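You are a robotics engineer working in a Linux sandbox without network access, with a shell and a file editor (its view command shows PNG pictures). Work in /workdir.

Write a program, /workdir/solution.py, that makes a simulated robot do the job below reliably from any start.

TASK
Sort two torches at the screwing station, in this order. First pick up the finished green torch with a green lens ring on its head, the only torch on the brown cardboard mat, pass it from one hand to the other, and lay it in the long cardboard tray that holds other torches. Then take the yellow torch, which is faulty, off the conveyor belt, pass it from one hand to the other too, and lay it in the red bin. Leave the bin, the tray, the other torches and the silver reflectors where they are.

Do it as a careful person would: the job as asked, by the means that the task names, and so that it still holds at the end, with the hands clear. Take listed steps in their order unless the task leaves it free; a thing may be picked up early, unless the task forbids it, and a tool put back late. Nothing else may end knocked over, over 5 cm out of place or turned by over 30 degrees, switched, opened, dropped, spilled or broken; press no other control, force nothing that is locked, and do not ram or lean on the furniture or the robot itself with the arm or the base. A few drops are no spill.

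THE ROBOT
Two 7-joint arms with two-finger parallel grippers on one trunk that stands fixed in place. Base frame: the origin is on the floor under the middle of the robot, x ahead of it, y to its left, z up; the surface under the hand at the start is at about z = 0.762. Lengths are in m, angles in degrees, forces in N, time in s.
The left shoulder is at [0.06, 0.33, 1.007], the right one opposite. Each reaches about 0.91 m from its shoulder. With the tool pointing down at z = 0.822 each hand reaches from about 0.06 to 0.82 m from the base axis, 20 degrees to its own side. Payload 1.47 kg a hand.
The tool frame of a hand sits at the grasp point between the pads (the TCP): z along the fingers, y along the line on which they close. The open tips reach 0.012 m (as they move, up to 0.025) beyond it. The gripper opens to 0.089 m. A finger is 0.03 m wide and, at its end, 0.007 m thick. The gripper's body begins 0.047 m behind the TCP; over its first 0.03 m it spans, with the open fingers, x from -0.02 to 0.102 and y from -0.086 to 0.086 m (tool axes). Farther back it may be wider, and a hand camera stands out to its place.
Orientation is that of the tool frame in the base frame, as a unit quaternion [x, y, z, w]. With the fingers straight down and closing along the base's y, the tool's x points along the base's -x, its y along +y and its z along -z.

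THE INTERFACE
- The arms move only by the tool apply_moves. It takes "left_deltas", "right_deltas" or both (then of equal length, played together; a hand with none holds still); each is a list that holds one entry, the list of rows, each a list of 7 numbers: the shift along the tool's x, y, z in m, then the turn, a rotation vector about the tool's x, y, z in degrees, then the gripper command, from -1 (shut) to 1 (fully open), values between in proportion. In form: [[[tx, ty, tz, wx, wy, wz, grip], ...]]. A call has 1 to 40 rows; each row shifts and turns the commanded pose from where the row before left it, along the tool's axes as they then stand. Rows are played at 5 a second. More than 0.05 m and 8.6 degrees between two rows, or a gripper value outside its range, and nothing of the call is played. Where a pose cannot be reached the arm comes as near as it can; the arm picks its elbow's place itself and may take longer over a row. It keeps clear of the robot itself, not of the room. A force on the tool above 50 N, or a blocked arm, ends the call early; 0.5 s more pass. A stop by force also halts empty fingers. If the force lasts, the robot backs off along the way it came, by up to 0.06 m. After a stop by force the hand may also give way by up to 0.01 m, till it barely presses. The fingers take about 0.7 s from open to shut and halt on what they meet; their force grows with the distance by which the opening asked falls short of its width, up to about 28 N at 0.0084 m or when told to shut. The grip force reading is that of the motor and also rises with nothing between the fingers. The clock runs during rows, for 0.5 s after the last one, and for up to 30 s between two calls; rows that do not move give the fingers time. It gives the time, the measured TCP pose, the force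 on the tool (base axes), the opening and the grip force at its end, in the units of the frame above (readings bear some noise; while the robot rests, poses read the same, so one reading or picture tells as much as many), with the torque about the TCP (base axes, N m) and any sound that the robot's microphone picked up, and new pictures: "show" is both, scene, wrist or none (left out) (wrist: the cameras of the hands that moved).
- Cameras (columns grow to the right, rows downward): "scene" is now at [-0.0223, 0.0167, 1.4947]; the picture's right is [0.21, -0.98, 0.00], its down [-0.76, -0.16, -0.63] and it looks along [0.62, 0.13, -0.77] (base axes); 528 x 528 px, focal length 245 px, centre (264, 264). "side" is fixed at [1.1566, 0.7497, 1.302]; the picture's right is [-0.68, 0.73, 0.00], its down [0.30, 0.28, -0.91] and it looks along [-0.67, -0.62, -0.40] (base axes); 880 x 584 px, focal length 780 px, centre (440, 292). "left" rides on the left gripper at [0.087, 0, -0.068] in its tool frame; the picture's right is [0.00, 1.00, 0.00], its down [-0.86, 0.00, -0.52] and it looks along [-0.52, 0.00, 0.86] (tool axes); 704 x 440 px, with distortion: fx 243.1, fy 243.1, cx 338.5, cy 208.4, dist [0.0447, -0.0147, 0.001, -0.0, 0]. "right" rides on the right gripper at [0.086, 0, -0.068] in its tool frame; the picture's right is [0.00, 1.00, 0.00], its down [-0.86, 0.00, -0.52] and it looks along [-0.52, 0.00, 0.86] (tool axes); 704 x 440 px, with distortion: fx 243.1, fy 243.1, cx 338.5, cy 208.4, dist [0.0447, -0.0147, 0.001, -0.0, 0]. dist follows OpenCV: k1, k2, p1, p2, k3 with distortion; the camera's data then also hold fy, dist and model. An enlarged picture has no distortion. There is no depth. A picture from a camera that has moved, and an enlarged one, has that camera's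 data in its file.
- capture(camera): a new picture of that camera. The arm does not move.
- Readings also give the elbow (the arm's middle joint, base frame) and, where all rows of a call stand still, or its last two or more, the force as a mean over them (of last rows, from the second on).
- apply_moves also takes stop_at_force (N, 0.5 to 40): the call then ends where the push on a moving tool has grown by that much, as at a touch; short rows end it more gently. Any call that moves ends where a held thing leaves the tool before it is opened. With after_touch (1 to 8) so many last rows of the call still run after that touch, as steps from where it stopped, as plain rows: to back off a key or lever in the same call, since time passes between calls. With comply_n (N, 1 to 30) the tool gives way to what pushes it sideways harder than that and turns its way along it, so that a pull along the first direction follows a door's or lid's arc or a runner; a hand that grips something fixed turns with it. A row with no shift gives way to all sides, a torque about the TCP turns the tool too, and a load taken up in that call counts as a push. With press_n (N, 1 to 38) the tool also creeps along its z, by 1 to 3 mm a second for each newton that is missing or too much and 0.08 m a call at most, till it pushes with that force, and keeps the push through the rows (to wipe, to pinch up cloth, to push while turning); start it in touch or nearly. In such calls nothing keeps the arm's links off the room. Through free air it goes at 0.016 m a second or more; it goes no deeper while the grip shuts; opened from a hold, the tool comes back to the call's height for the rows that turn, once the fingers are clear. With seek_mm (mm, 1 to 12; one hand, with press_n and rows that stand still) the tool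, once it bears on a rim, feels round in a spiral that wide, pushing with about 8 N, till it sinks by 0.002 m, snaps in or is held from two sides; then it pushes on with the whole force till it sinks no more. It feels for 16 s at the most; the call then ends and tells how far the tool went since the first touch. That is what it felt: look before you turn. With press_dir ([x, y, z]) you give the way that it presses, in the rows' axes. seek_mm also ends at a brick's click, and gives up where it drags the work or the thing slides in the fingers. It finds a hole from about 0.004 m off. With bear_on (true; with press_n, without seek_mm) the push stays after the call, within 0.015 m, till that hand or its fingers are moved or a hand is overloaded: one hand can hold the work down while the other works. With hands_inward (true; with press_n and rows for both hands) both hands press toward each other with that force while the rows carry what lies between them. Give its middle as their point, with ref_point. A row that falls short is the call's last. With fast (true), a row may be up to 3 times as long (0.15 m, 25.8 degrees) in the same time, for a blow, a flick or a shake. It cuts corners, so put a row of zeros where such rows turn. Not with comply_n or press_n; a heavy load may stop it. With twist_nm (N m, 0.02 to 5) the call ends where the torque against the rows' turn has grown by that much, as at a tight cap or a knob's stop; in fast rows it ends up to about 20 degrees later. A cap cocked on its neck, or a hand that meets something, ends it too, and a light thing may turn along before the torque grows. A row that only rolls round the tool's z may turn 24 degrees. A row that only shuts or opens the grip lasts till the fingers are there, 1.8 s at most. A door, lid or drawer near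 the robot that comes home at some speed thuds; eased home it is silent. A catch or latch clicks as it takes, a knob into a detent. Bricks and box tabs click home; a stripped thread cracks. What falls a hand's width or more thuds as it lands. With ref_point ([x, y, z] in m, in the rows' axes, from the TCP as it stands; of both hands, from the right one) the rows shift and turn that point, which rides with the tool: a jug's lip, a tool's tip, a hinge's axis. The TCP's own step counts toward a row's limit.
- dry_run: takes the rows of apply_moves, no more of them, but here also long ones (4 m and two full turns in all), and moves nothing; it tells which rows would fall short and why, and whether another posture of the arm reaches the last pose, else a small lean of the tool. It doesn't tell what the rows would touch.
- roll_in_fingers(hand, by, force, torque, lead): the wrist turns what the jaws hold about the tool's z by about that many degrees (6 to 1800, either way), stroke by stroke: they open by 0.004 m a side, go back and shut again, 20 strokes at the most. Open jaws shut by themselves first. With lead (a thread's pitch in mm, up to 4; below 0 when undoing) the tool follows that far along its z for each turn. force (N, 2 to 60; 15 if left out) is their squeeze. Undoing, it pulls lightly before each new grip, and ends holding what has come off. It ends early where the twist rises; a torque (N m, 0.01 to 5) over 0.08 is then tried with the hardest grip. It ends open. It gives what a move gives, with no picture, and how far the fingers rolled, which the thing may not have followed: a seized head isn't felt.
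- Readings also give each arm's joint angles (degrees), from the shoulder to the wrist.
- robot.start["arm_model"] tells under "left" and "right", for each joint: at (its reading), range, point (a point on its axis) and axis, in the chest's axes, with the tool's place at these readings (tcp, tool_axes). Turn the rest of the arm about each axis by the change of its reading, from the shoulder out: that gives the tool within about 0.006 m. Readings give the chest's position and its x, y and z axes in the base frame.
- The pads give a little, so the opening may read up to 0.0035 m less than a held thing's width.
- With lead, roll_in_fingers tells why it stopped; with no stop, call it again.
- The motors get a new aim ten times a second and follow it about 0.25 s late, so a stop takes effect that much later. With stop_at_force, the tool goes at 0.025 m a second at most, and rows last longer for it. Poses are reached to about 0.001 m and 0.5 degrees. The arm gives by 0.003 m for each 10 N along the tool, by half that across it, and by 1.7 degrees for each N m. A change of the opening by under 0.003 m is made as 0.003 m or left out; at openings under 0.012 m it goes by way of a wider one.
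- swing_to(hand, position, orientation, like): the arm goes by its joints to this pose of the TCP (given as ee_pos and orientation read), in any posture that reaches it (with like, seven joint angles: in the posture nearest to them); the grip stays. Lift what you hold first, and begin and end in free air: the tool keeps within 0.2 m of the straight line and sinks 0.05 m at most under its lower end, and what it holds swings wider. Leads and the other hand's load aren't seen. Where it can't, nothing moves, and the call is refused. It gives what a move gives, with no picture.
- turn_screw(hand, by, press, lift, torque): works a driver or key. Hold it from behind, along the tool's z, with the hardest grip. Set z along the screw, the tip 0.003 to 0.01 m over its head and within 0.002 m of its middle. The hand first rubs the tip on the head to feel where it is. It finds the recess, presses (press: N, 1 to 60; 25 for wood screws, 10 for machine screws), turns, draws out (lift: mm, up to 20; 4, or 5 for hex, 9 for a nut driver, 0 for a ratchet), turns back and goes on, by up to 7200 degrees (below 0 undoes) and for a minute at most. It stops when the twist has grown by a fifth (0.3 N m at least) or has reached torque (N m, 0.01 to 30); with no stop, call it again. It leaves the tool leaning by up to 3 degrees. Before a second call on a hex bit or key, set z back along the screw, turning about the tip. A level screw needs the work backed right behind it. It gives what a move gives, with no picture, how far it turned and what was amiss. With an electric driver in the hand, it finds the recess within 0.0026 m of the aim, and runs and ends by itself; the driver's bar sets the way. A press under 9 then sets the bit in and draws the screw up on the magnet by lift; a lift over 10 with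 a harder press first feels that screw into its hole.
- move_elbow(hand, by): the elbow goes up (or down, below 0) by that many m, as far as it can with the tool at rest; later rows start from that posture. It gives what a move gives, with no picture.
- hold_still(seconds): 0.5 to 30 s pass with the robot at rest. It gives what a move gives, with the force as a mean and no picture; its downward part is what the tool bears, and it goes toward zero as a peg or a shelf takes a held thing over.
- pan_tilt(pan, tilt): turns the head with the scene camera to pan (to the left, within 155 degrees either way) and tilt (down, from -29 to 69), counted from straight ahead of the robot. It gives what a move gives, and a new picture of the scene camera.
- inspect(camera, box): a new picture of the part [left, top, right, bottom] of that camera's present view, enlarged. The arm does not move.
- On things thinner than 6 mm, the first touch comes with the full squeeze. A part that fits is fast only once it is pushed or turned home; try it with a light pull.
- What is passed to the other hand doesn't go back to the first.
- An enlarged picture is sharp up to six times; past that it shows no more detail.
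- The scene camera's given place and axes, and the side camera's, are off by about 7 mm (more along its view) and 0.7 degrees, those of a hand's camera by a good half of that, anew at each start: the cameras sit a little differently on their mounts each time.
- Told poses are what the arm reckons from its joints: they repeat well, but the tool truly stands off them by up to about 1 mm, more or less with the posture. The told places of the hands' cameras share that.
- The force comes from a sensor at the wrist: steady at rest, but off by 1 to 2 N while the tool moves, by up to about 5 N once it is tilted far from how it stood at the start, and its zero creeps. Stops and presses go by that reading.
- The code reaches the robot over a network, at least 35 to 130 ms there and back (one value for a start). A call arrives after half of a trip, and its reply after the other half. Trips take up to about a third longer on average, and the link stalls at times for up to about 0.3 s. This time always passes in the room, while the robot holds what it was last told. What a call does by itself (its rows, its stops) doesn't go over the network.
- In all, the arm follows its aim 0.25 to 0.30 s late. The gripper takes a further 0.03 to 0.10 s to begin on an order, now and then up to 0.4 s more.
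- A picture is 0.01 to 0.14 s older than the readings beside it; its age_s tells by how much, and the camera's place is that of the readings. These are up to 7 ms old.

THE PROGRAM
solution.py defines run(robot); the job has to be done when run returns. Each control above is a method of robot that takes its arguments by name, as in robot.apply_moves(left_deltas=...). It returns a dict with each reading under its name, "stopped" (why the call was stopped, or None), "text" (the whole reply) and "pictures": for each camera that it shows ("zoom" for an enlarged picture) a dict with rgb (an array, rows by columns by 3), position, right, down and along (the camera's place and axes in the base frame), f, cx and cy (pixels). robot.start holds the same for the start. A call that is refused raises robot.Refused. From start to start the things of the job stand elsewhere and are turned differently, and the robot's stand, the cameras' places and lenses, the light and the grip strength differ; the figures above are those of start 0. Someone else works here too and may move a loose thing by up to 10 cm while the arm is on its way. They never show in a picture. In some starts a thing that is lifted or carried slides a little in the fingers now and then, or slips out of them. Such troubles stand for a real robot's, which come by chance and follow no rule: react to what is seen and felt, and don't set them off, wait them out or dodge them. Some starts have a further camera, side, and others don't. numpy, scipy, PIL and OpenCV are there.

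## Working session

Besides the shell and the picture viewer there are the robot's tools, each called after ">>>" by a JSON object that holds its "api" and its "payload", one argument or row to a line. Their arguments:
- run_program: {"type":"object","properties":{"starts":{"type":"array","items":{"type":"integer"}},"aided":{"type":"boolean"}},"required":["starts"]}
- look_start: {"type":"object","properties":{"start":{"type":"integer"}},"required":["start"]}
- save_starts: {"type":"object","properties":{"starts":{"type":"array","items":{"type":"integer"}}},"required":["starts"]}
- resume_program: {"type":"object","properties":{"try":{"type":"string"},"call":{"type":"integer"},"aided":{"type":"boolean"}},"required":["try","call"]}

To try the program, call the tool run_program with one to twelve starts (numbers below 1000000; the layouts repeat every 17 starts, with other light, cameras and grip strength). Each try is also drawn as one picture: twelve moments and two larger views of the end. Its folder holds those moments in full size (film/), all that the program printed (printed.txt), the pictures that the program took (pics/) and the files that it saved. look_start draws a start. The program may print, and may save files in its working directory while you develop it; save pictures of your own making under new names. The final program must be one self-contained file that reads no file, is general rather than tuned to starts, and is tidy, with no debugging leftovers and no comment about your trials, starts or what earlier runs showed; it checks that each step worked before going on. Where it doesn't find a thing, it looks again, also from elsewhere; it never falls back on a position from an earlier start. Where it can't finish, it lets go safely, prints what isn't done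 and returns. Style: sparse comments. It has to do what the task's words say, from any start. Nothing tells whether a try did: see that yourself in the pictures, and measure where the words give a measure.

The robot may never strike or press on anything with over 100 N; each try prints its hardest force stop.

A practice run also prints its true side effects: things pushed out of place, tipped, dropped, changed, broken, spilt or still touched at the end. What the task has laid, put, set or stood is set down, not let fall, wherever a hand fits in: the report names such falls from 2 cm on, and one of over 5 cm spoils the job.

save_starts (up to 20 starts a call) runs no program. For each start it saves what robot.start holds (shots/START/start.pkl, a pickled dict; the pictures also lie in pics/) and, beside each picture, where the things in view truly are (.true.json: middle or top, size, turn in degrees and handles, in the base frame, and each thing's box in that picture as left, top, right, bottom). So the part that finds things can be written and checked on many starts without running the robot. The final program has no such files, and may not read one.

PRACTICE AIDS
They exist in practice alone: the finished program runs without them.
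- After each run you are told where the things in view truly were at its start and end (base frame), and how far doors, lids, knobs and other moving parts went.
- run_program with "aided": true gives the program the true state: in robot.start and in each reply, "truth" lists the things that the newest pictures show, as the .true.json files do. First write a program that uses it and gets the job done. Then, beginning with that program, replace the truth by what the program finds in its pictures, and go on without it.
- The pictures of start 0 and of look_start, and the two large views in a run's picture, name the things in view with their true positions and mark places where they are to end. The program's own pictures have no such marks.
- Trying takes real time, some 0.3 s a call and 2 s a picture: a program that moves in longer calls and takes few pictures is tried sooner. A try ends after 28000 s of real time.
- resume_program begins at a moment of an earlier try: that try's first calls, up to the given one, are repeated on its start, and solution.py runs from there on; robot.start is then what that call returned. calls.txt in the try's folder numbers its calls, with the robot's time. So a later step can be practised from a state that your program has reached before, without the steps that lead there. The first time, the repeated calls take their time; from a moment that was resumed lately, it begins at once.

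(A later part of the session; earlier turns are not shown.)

View /workdir/v/m_side_0.png

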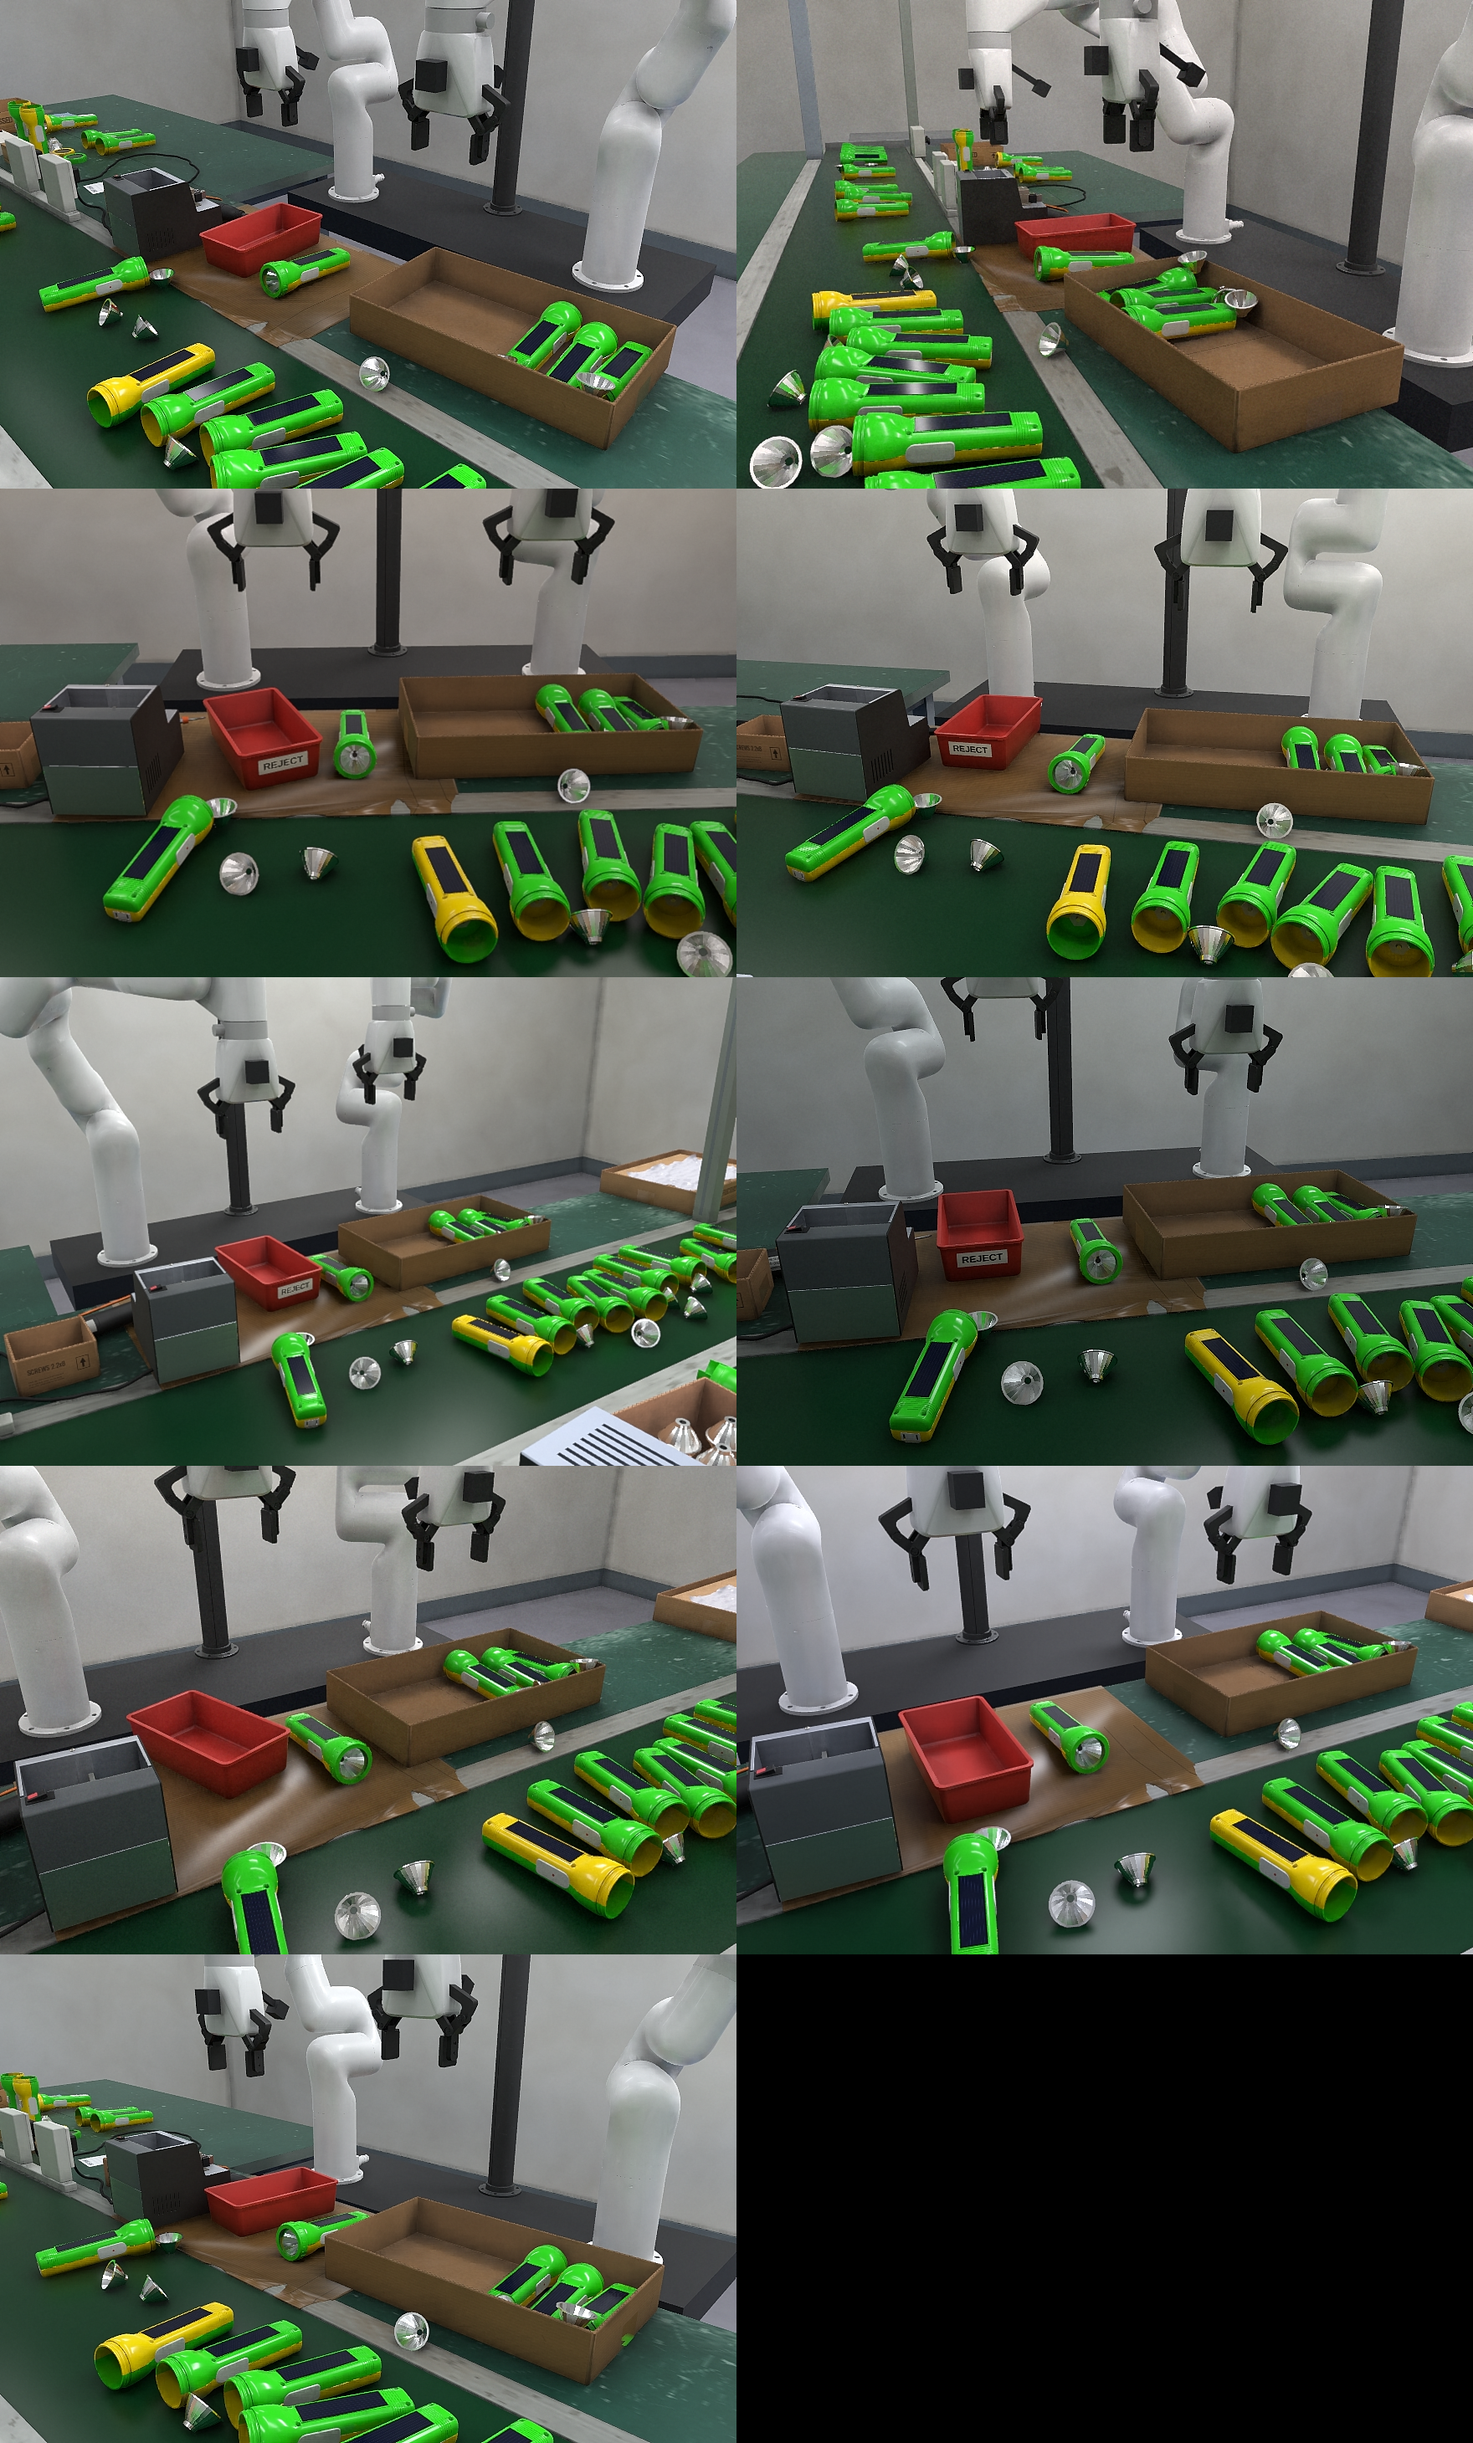

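View /workdir/v/m_scene_0.png

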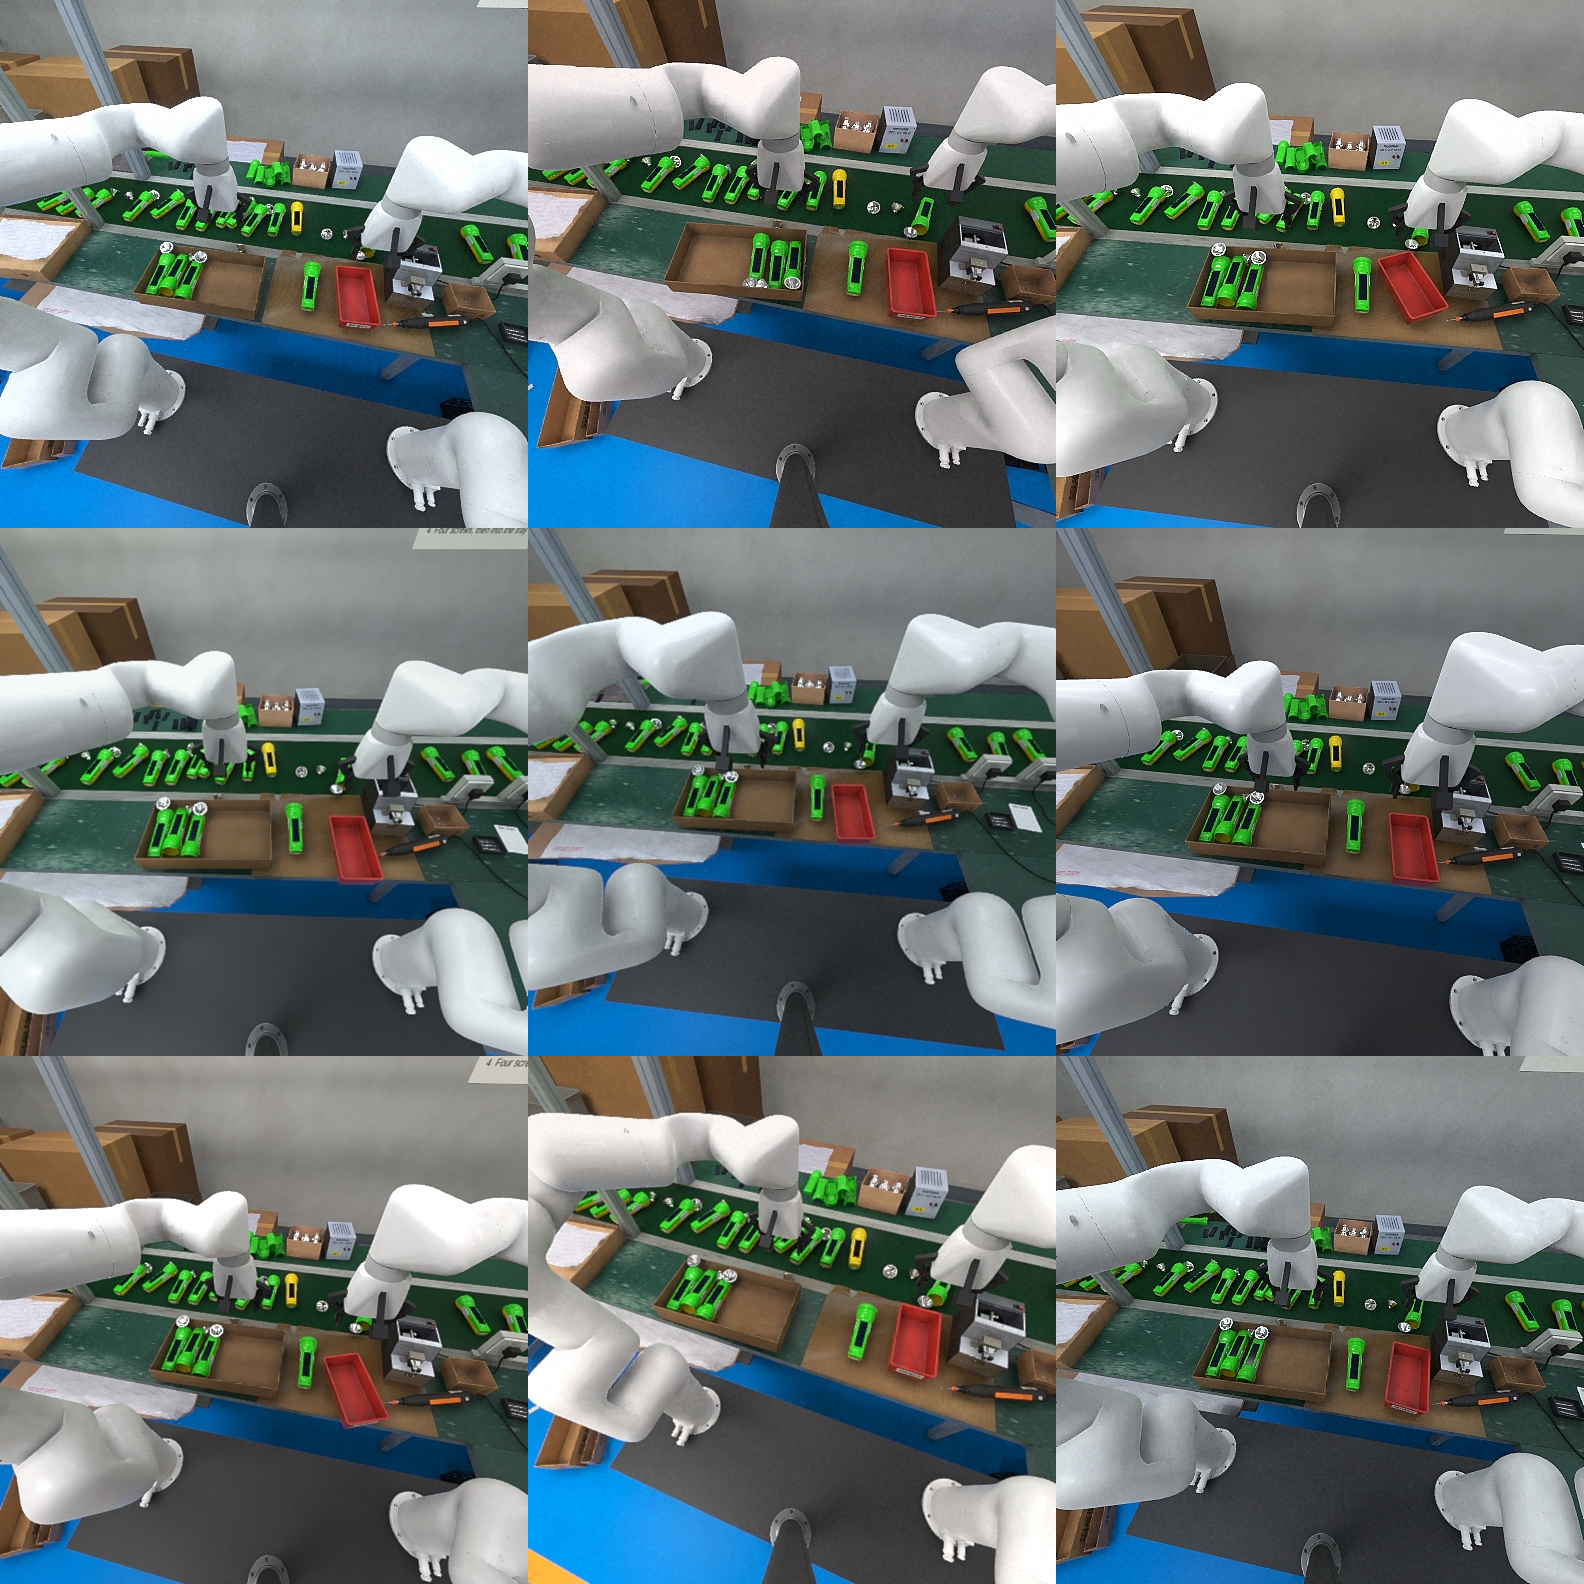

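View /workdir/v/m_left_0.png

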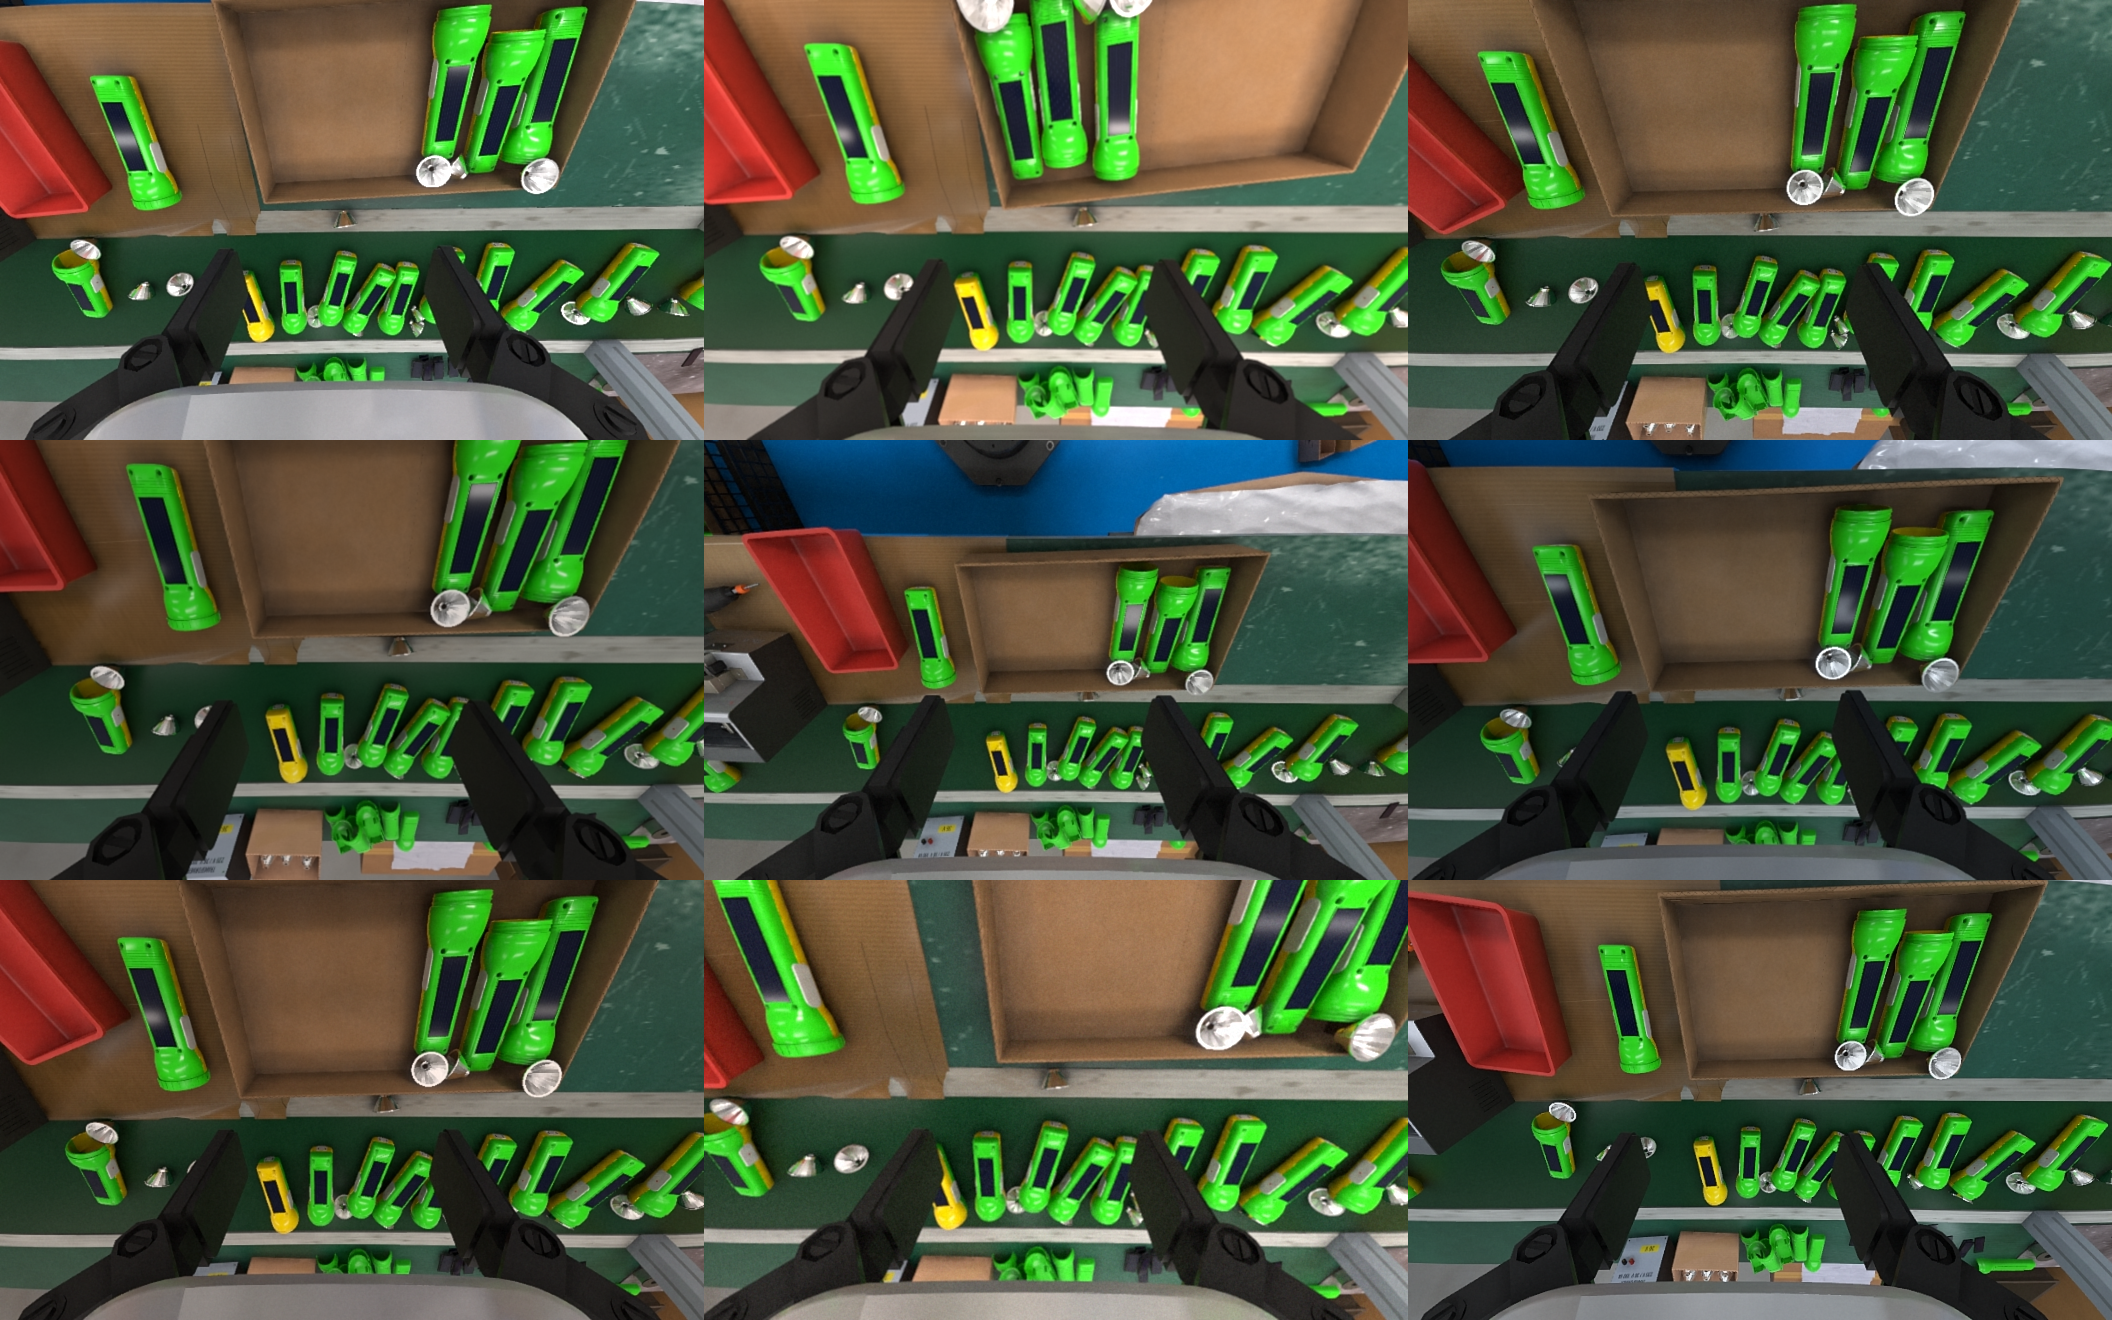

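View /workdir/v/m_left_1.png

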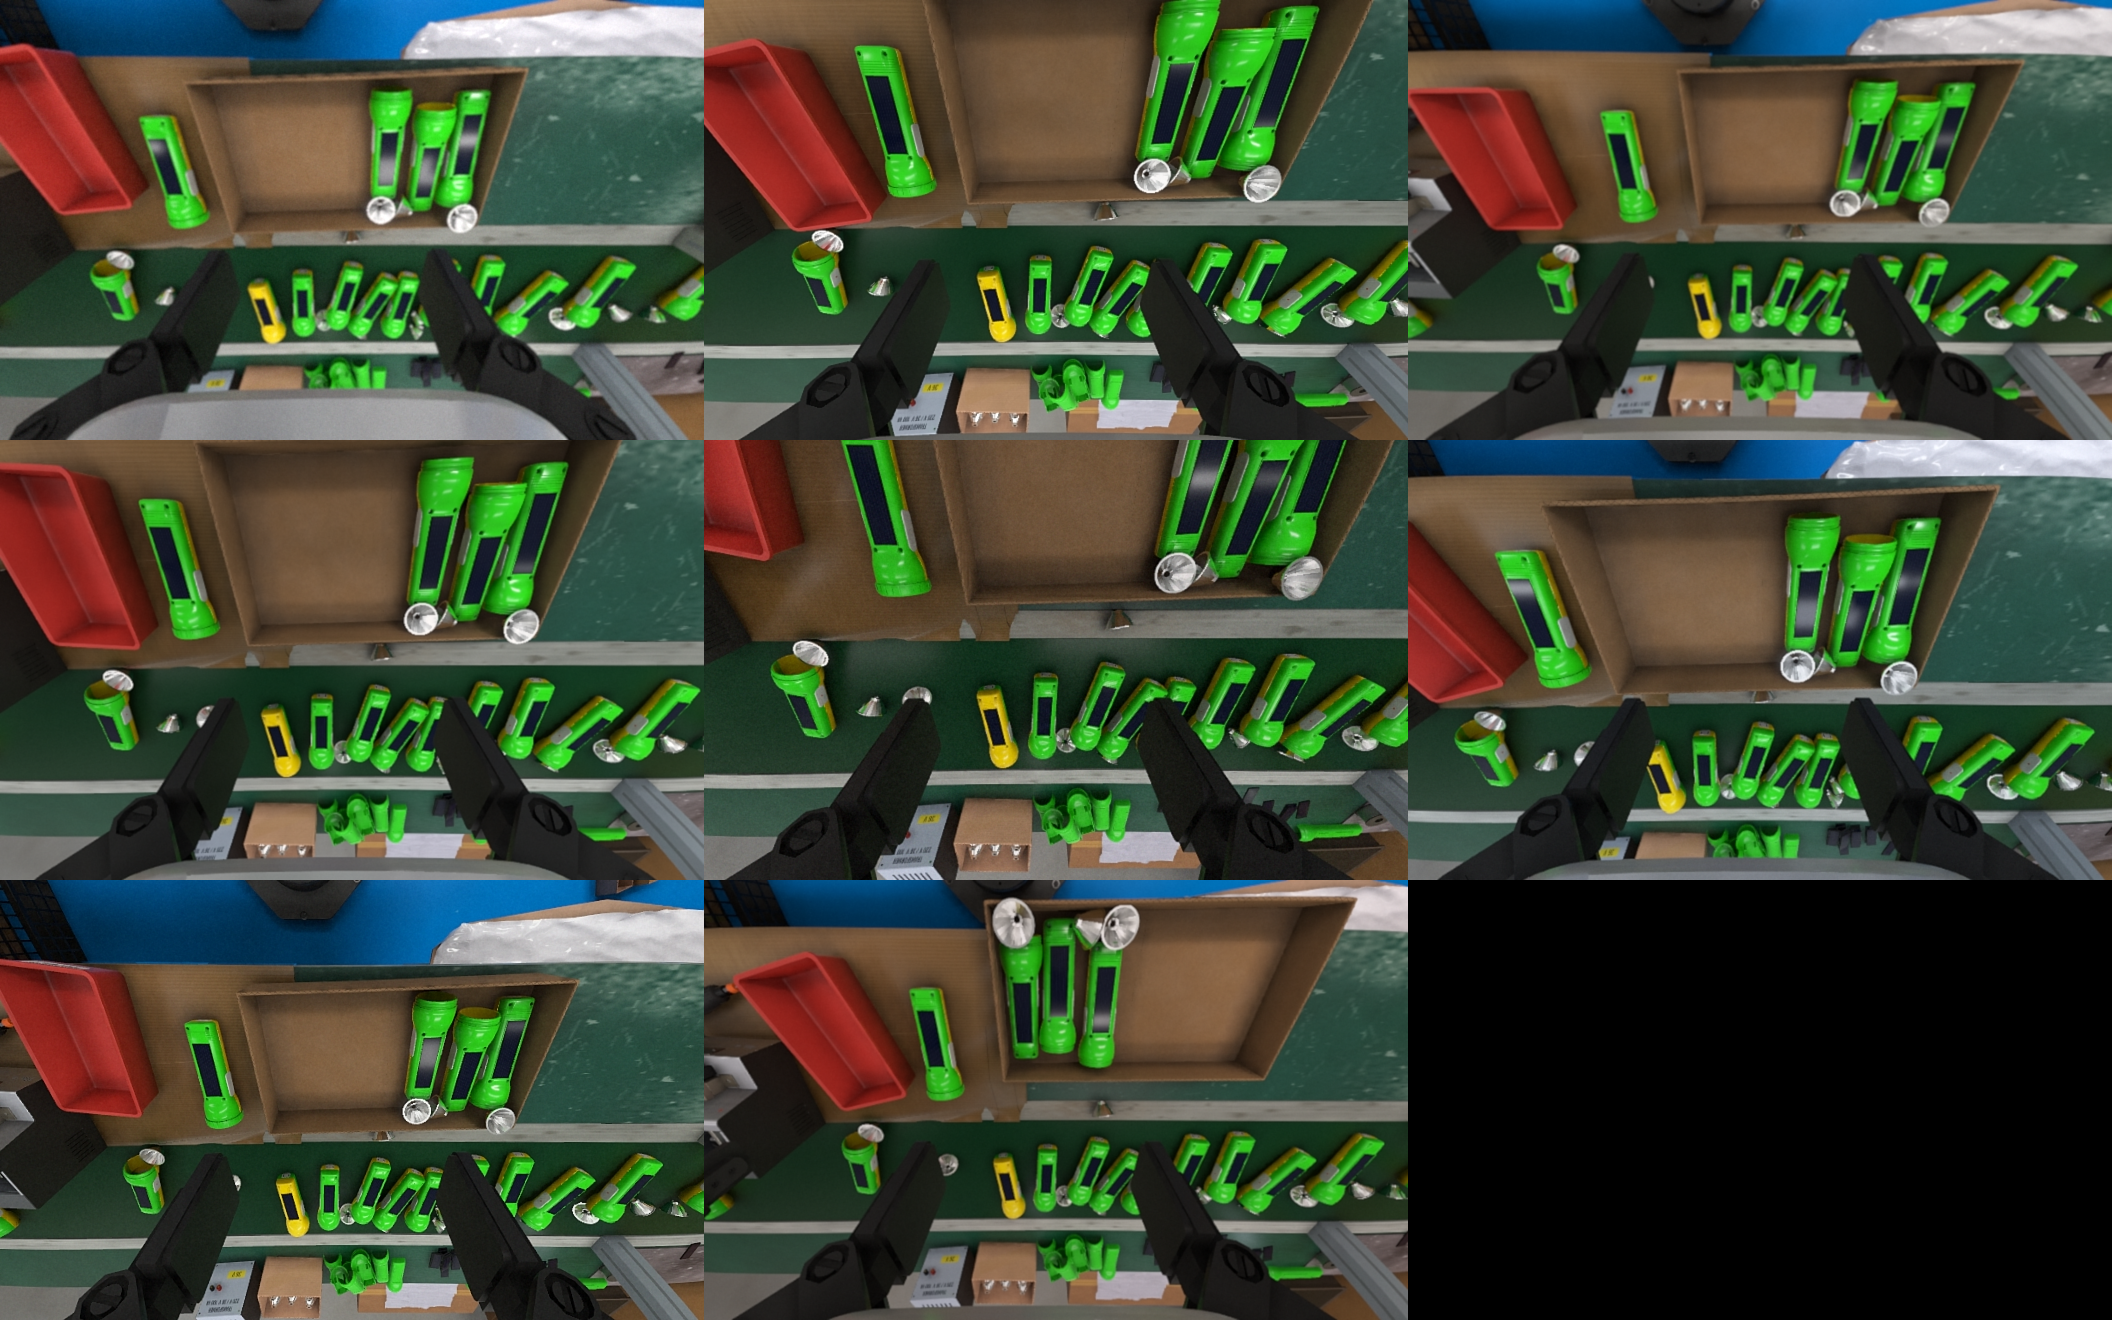

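```bash
cd /workdir && mkdir -p dev && cat > dev/kin.py <<'E'
import pickle,numpy as np
from scipy.spatial.transform import Rotation as Rot
from scipy.optimize import least_squares
st=pickle.load(open('/workdir/shots/0/start.pkl','rb'))
AM=st['arm_model']; CH=np.array(st['chest position'])
def fk(h,q,pts=False):
    m=AM[h]; R=np.eye(3); t=np.zeros(3); P=[]
    for a,p,d in zip(m['axis'],m['point'],np.radians(np.array(q)-m['at'])):
        p=np.array(p); P.append(R@p+t+CH)
        r=Rot.from_rotvec(np.array(a)/np.linalg.norm(a)*d).as_matrix()
        t=t+R@(p-r@p); R=R@r
    o=(R@np.array(m['tcp'])+t+CH, R@np.array(m['tool_axes']).T)
    return o+(np.array(P),) if pts else o
def ik(h,p,R,q0,w=2e-5):
    rg=np.array(AM[h]['range']); q0=np.clip(q0,rg[:,0]+1,rg[:,1]-1)
    def f(q):
        a,b=fk(h,q); return np.r_[a-p,0.2*Rot.from_matrix(b@R.T).as_rotvec(),w*(q-q0)]
    r=least_squares(f,q0,bounds=(rg[:,0],rg[:,1]))
    return r.x,np.linalg.norm(r.fun[:6])
def frame(z,x):
    z=np.array(z,float); z/=np.linalg.norm(z); x=np.array(x,float); x=x-z*(x@z); x/=np.linalg.norm(x)
    return np.c_[x,np.cross(z,x),z]
if __name__=='__main__':
    np.set_printoptions(precision=3,suppress=True,linewidth=150)
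    for h in ('left','right'):
        q=np.array(AM[h]['at']); q[6]+=180
        for y in (0.006,0.056):
          for s in (-0.045,0.0):
            a=np.array([np.cos(np.radians(7)),np.sin(np.radians(7)),0])
            p=np.array([0.827,y,0.79])+a*s
            out=[]
            for t in range(0,55,5):
                z=a*np.sin(np.radians(t))+[0,0,-np.cos(np.radians(t))]
                qq,e=ik(h,p,frame(z,a),q); out.append(f'{t}:{e*1000:.0f}/{qq[3]:.0f}')
            print(h,y,s,out)
    for h,sg in(('left',-1),('right',1)):
        q=np.array(AM[h]['at']); q[6]+=180
        for x in (0.35,0.45,0.55):
            for t in (0,17,35):
                z=np.array([np.sin(np.radians(t)),sg*np.cos(np.radians(t)),0])
                qq,e=ik(h,np.array([x,0,0.97]),frame(z,[1,0,0]),q); print(h,x,t,qq.round(0),round(e,4),fk(h,qq,True)[2][[3,5]].ravel())
E
python3 dev/kin.py
```

```text
left 0.006 -0.045 ['0:44/23', '5:33/23', '10:22/23', '15:12/23', '20:1/24', '25:0/46', '30:0/55', '35:0/62', '40:0/67', '45:0/71', '50:0/74']
left 0.006 0.0 ['0:70/23', '5:59/23', '10:48/23', '15:38/23', '20:27/23', '25:18/23', '30:8/23', '35:0/29', '40:0/44', '45:0/51', '50:0/56']
left 0.056 -0.045 ['0:32/23', '5:20/23', '10:9/23', '15:0/36', '20:0/52', '25:0/61', '30:0/68', '35:0/73', '40:0/77', '45:0/80', '50:0/83']
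left 0.056 0.0 ['0:58/23', '5:46/23', '10:35/23', '15:24/23', '20:13/23', '25:3/24', '30:0/43', '35:0/53', '40:0/60', '45:0/64', '50:0/67']
right 0.006 -0.045 ['0:45/23', '5:32/23', '10:20/23', '15:8/23', '20:0/39', '25:0/53', '30:0/62', '35:0/68', '40:0/73', '45:0/76', '50:0/79']
right 0.006 0.0 ['0:73/23', '5:61/23', '10:49/23', '15:37/23', '20:26/23', '25:15/23', '30:4/23', '35:0/40', '40:0/50', '45:0/56', '50:0/60']
right 0.056 -0.045 ['0:59/23', '5:47/23', '10:35/23', '15:23/23', '20:12/23', '25:1/24', '30:0/46', '35:0/55', '40:0/61', '45:0/66', '50:0/69']
right 0.056 0.0 ['0:88/23', '5:76/23', '10:64/23', '15:53/23', '20:42/23', '25:32/23', '30:22/23', '35:13/23', '40:4/23', '45:0/36', '50:0/44']
left 0.35 0 [ 70.  -5. -52. 154. 105.  78. -64.] 0.0 [0.102 0.336 1.302 0.316 0.247 1.038]
left 0.35 17 [ 120.  -86. -105.  169.  -23.  -38.   11.] 0.0 [0.252 0.557 1.015 0.207 0.214 0.955]
left 0.35 35 [ 147.  -80. -105.  168.  -14.  -81.   13.] 0.0001 [0.332 0.444 1.044 0.148 0.16  0.953]
left 0.45 0 [116. -96. -96. 143. -13.  11.   4.] 0.0 [0.234 0.569 0.971 0.374 0.247 0.964]
left 0.45 17 [119. -23. -98. 145. 117.  55. -75.] 0.0001 [0.164 0.408 1.275 0.359 0.23  1.043]
left 0.45 35 [ 136.  -82. -103.  157.  -17.  -59.   15.] 0.0 [0.306 0.495 1.038 0.248 0.16  0.95 ]
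left 0.55 0 [126. -96. -93. 122.  -9.  22.   2.] 0.0 [0.273 0.535 0.972 0.474 0.247 0.967]
left 0.55 17 [ 129.  -53. -102.  125.   97.   30.  -73.] 0.0001 [0.253 0.484 1.174 0.457 0.23  1.043]
left 0.55 35 [ 135.  -85. -101.  140.  -18.  -41.   16.] 0.0 [0.303 0.501 1.02  0.349 0.16  0.949]
right 0.35 0 [ 80.  -6. -61. 154. 104.  77. -64.] 0.0 [ 0.104 -0.343  1.301  0.317 -0.247  1.038]
right 0.35 17 [ 122.  -83. -107.  169.  -28.  -39.   17.] 0.0 [ 0.256 -0.553  1.03   0.208 -0.215  0.948]
right 0.35 35 [ 149.  -76. -106.  168.  -15.  -82.   18.] 0.0001 [ 0.332 -0.436  1.066  0.149 -0.161  0.947]
right 0.45 0 [116. -99. -97. 142. -22.  12.  11.] 0.0 [ 0.232 -0.567  0.957  0.375 -0.247  0.955]
right 0.45 17 [120. -22. -98. 145. 117.  55. -74.] 0.0001 [ 0.162 -0.404  1.276  0.358 -0.23   1.043]
right 0.45 35 [ 137.  -78. -105.  156.  -19.  -60.   20.] 0.0 [ 0.307 -0.489  1.056  0.25  -0.161  0.944]
right 0.55 0 [ 126. -100.  -92.  121.  -17.   23.    8.] 0.0 [ 0.271 -0.533  0.954  0.475 -0.247  0.959]
right 0.55 17 [ 129.  -53. -102.  125.   98.   30.  -73.] 0.0001 [ 0.253 -0.483  1.175  0.456 -0.229  1.043]
right 0.55 35 [ 136.  -82. -103.  140.  -22.  -42.   22.] 0.0 [ 0.305 -0.497  1.034  0.351 -0.162  0.942]
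```

```bash
cd /workdir && cat > dev/lib0.py <<'E'
import pickle
import numpy as np
from scipy.spatial.transform import Rotation as Rot
np.set_printoptions(precision=4, suppress=True, linewidth=170)
UP = np.array([0, 0, 1.0])
def unit(v):
    v = np.asarray(v, float); return v / np.linalg.norm(v)
def frame(z, x):
    z = unit(z); x = np.asarray(x, float); x = unit(x - z * (x @ z))
    return np.c_[x, np.cross(z, x), z]
def down(yaw, lean=0):
    a = np.array([np.cos(np.radians(yaw)), np.sin(np.radians(yaw)), 0]); t = np.radians(lean)
    return frame(a * np.sin(t) - UP * np.cos(t), a + UP*np.tan(t))
class Bot:
    def __init__(s, robot):
        s.r = robot; s.st = robot.start; s.grip = {'left': 1.0, 'right': 1.0}; s.log = []
    def pose(s, h):
        return np.array(s.st[h + '_ee_pos']), Rot.from_quat(s.st[h + '_orientation']).as_matrix()
    def rows(s, h, way, step, turn):
        p, R = s.pose(h); out = []
        for p1, R1 in way:
            rv = Rot.from_matrix(R.T @ R1).as_rotvec()
            n = int(max(1, np.ceil(np.linalg.norm(p1 - p) / step), np.ceil(np.degrees(np.linalg.norm(rv)) / turn)))
            d = (np.asarray(p1) - p) / n
            for i in range(n):
                out.append([*(R.T @ d), *np.degrees(rv / n), s.grip[h]]); R = R @ Rot.from_rotvec(rv / n).as_matrix()
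            p = np.asarray(p1)
        return [[float(v) for v in r] for r in out]
    def go(s, step=0.04, turn=8.0, kw={}, **ways):
        rows = {h: s.rows(h, w, step, turn) for h, w in ways.items()}
        n = max(map(len, rows.values()))
        for h in rows: rows[h] += [[0.0] * 6 + [s.grip[h]]] * (n - len(rows[h]))
        for i in range(0, n, 40):
            s.st = s.r.apply_moves(**{h + '_deltas': [r[i:i + 40]] for h, r in rows.items()}, **kw)
            if s.st['stopped']: print('  STOP', s.st['stopped']); break
        for h, w in ways.items():
            p, R = s.pose(h)
            print(f"t={s.st['time']:.1f}", h, 'err', p - w[-1][0], round(np.degrees(Rot.from_matrix(R.T @ w[-1][1]).magnitude()), 2), s.st[h + '_joint angles'], 'F', s.st[h + '_contact_force'], s.st[h + '_wrist_torque'], 'w', s.st[h + '_grip_width'], s.st[h + '_gripper_force'])
    def open(s, h, w):
        s.grip[h] = float(np.clip(2 * w / 0.089 - 1, -1, 1))
        s.st = s.r.apply_moves(**{h + '_deltas': [[[0.0] * 6 + [s.grip[h]]]]})
        print(f"t={s.st['time']:.1f}", h, 'grip', w, '->', s.st[h + '_grip_width'], s.st[h + '_gripper_force'], s.st['left_contact_force'], s.st['right_contact_force'], s.st['stopped'])
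    def snap(s, cam, tag=''):
        r = s.r.capture(camera=cam)
        s.log.append(dict(tag=tag, cam=cam, pic=r['pictures'][cam], truth=r.get('truth'), st={k: v for k, v in s.st.items() if k not in ('pictures', 'truth')}))
        return r
    def save(s):
        pickle.dump(s.log, open('log.pkl', 'wb'))
def thing(r, name):
    t = r['truth']
    if isinstance(t, dict): t = t.get('things', t)
    for x in t:
        if x['name'] == name and 'centre' in x: return x
E
cat > dev/e1.py <<'E'
def run(robot):
    b = Bot(robot)
    print(type(robot.start['truth']), str(robot.start['truth'])[:300])
    g = thing(robot.start, 'green-ringed torch'); c = np.array(g['centre'])
    try:
        L = np.array([0.42, 0.27, 1.05]); Rr = np.array([0.42, -0.2, 1.05])
        b.go(left=[(L, down(-90)), (L, down(0))], right=[(Rr, down(90)), (Rr, down(0))])
        r = b.snap('left', 'high'); print({k: (v if k not in('pictures','truth') else '..') for k,v in r.items()}); b.snap('right', 'high'); b.snap('scene')
        b.go(left=[(L+[0,0.1,0], down(0))])
        for yaw, lean, d, tag in [(0, 31, [-0.0, 0, 0.10], 'top'), (0, 0, [0.0, 0, 0.08], 'vert'), (0, 0, [0.09, 0, 0.05], 'front'), (90, 0, [0, 0.03, 0.08], 'fromleft'), (170, 0, [-0.03, 0, 0.07], 'back'),(90, 0, [0, 0.0, 0.15], 'fromleft2'), (0, 0, [0.0, 0, 0.15], 'vert2'), (-80, 0, [0, -0.02, 0.09], 'fromright'), (0, 0, [-0.04, 0, 0.08], 'pre')]:
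            b.go(right=[(c + d, down(yaw, lean))]); b.snap('right', tag)
        b.open('right', 0.06)
        gp = np.array([c[0] - 0.04, c[1], 0.792])
        b.go(right=[(gp, down(0))], step=0.015)
        b.open('right', 0.0); b.snap('right', 'gripped'); b.snap('side')
        b.go(right=[(gp + [0, 0, 0.15], down(0))], step=0.025); b.snap('right', 'lifted')
        print(robot.hold_still(seconds=1)['text'])
        H = np.array([0.40, -0.0, 0.98])
        Rr = frame([0, 1, 0], [1, 0, 0]); Rl = frame([0, -1, 0], [1, 0, 0])
        b.go(right=[(H, Rr)], left=[(H + [0.05, 0.14, 0], Rl)])
        b.snap('right', 'held'); b.snap('left', 'sees'); b.snap('side'); b.snap('scene')
        b.open('left', 0.07)
        b.go(left=[(H + [0.05, 0.05, 0], Rl)]); b.snap('left', 'sees2')
        b.go(left=[(H + [0.05, 0.022, 0], Rl)], step=0.01)
        b.open('left', 0.0); b.snap('side'); b.snap('left', 'both')
        b.open('right', 0.07)
        b.go(right=[(H + [0, -0.12, 0], Rr)], step=0.02); b.snap('left', 'got'); b.snap('right', 'gave')
        t = thing(robot.start, 'cardboard tray'); tp = np.array(t['centre']) + [0.01, -0.09, 0]
        tp[2] = 0.92
        b.go(left=[(tp, down(0))], right=[(np.array([0.4, -0.22, 1.03]), down(0))]); b.snap('left', 'overtray')
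        tp[2] = 0.81
        b.go(left=[(tp, down(0))]); tp[2] = 0.785
        b.go(left=[(tp, down(0))], step=0.003, kw=dict(stop_at_force=3)); print(b.st['text'])
        b.snap('side')
        b.open('left', 0.06); b.snap('left', 'released')
        tp[2] = 0.95
        b.go(left=[(tp, down(0))]); b.snap('left', 'after')
    finally:
        b.save()
E
cat dev/lib0.py dev/e1.py > solution.py
```

```text
(no output)
```

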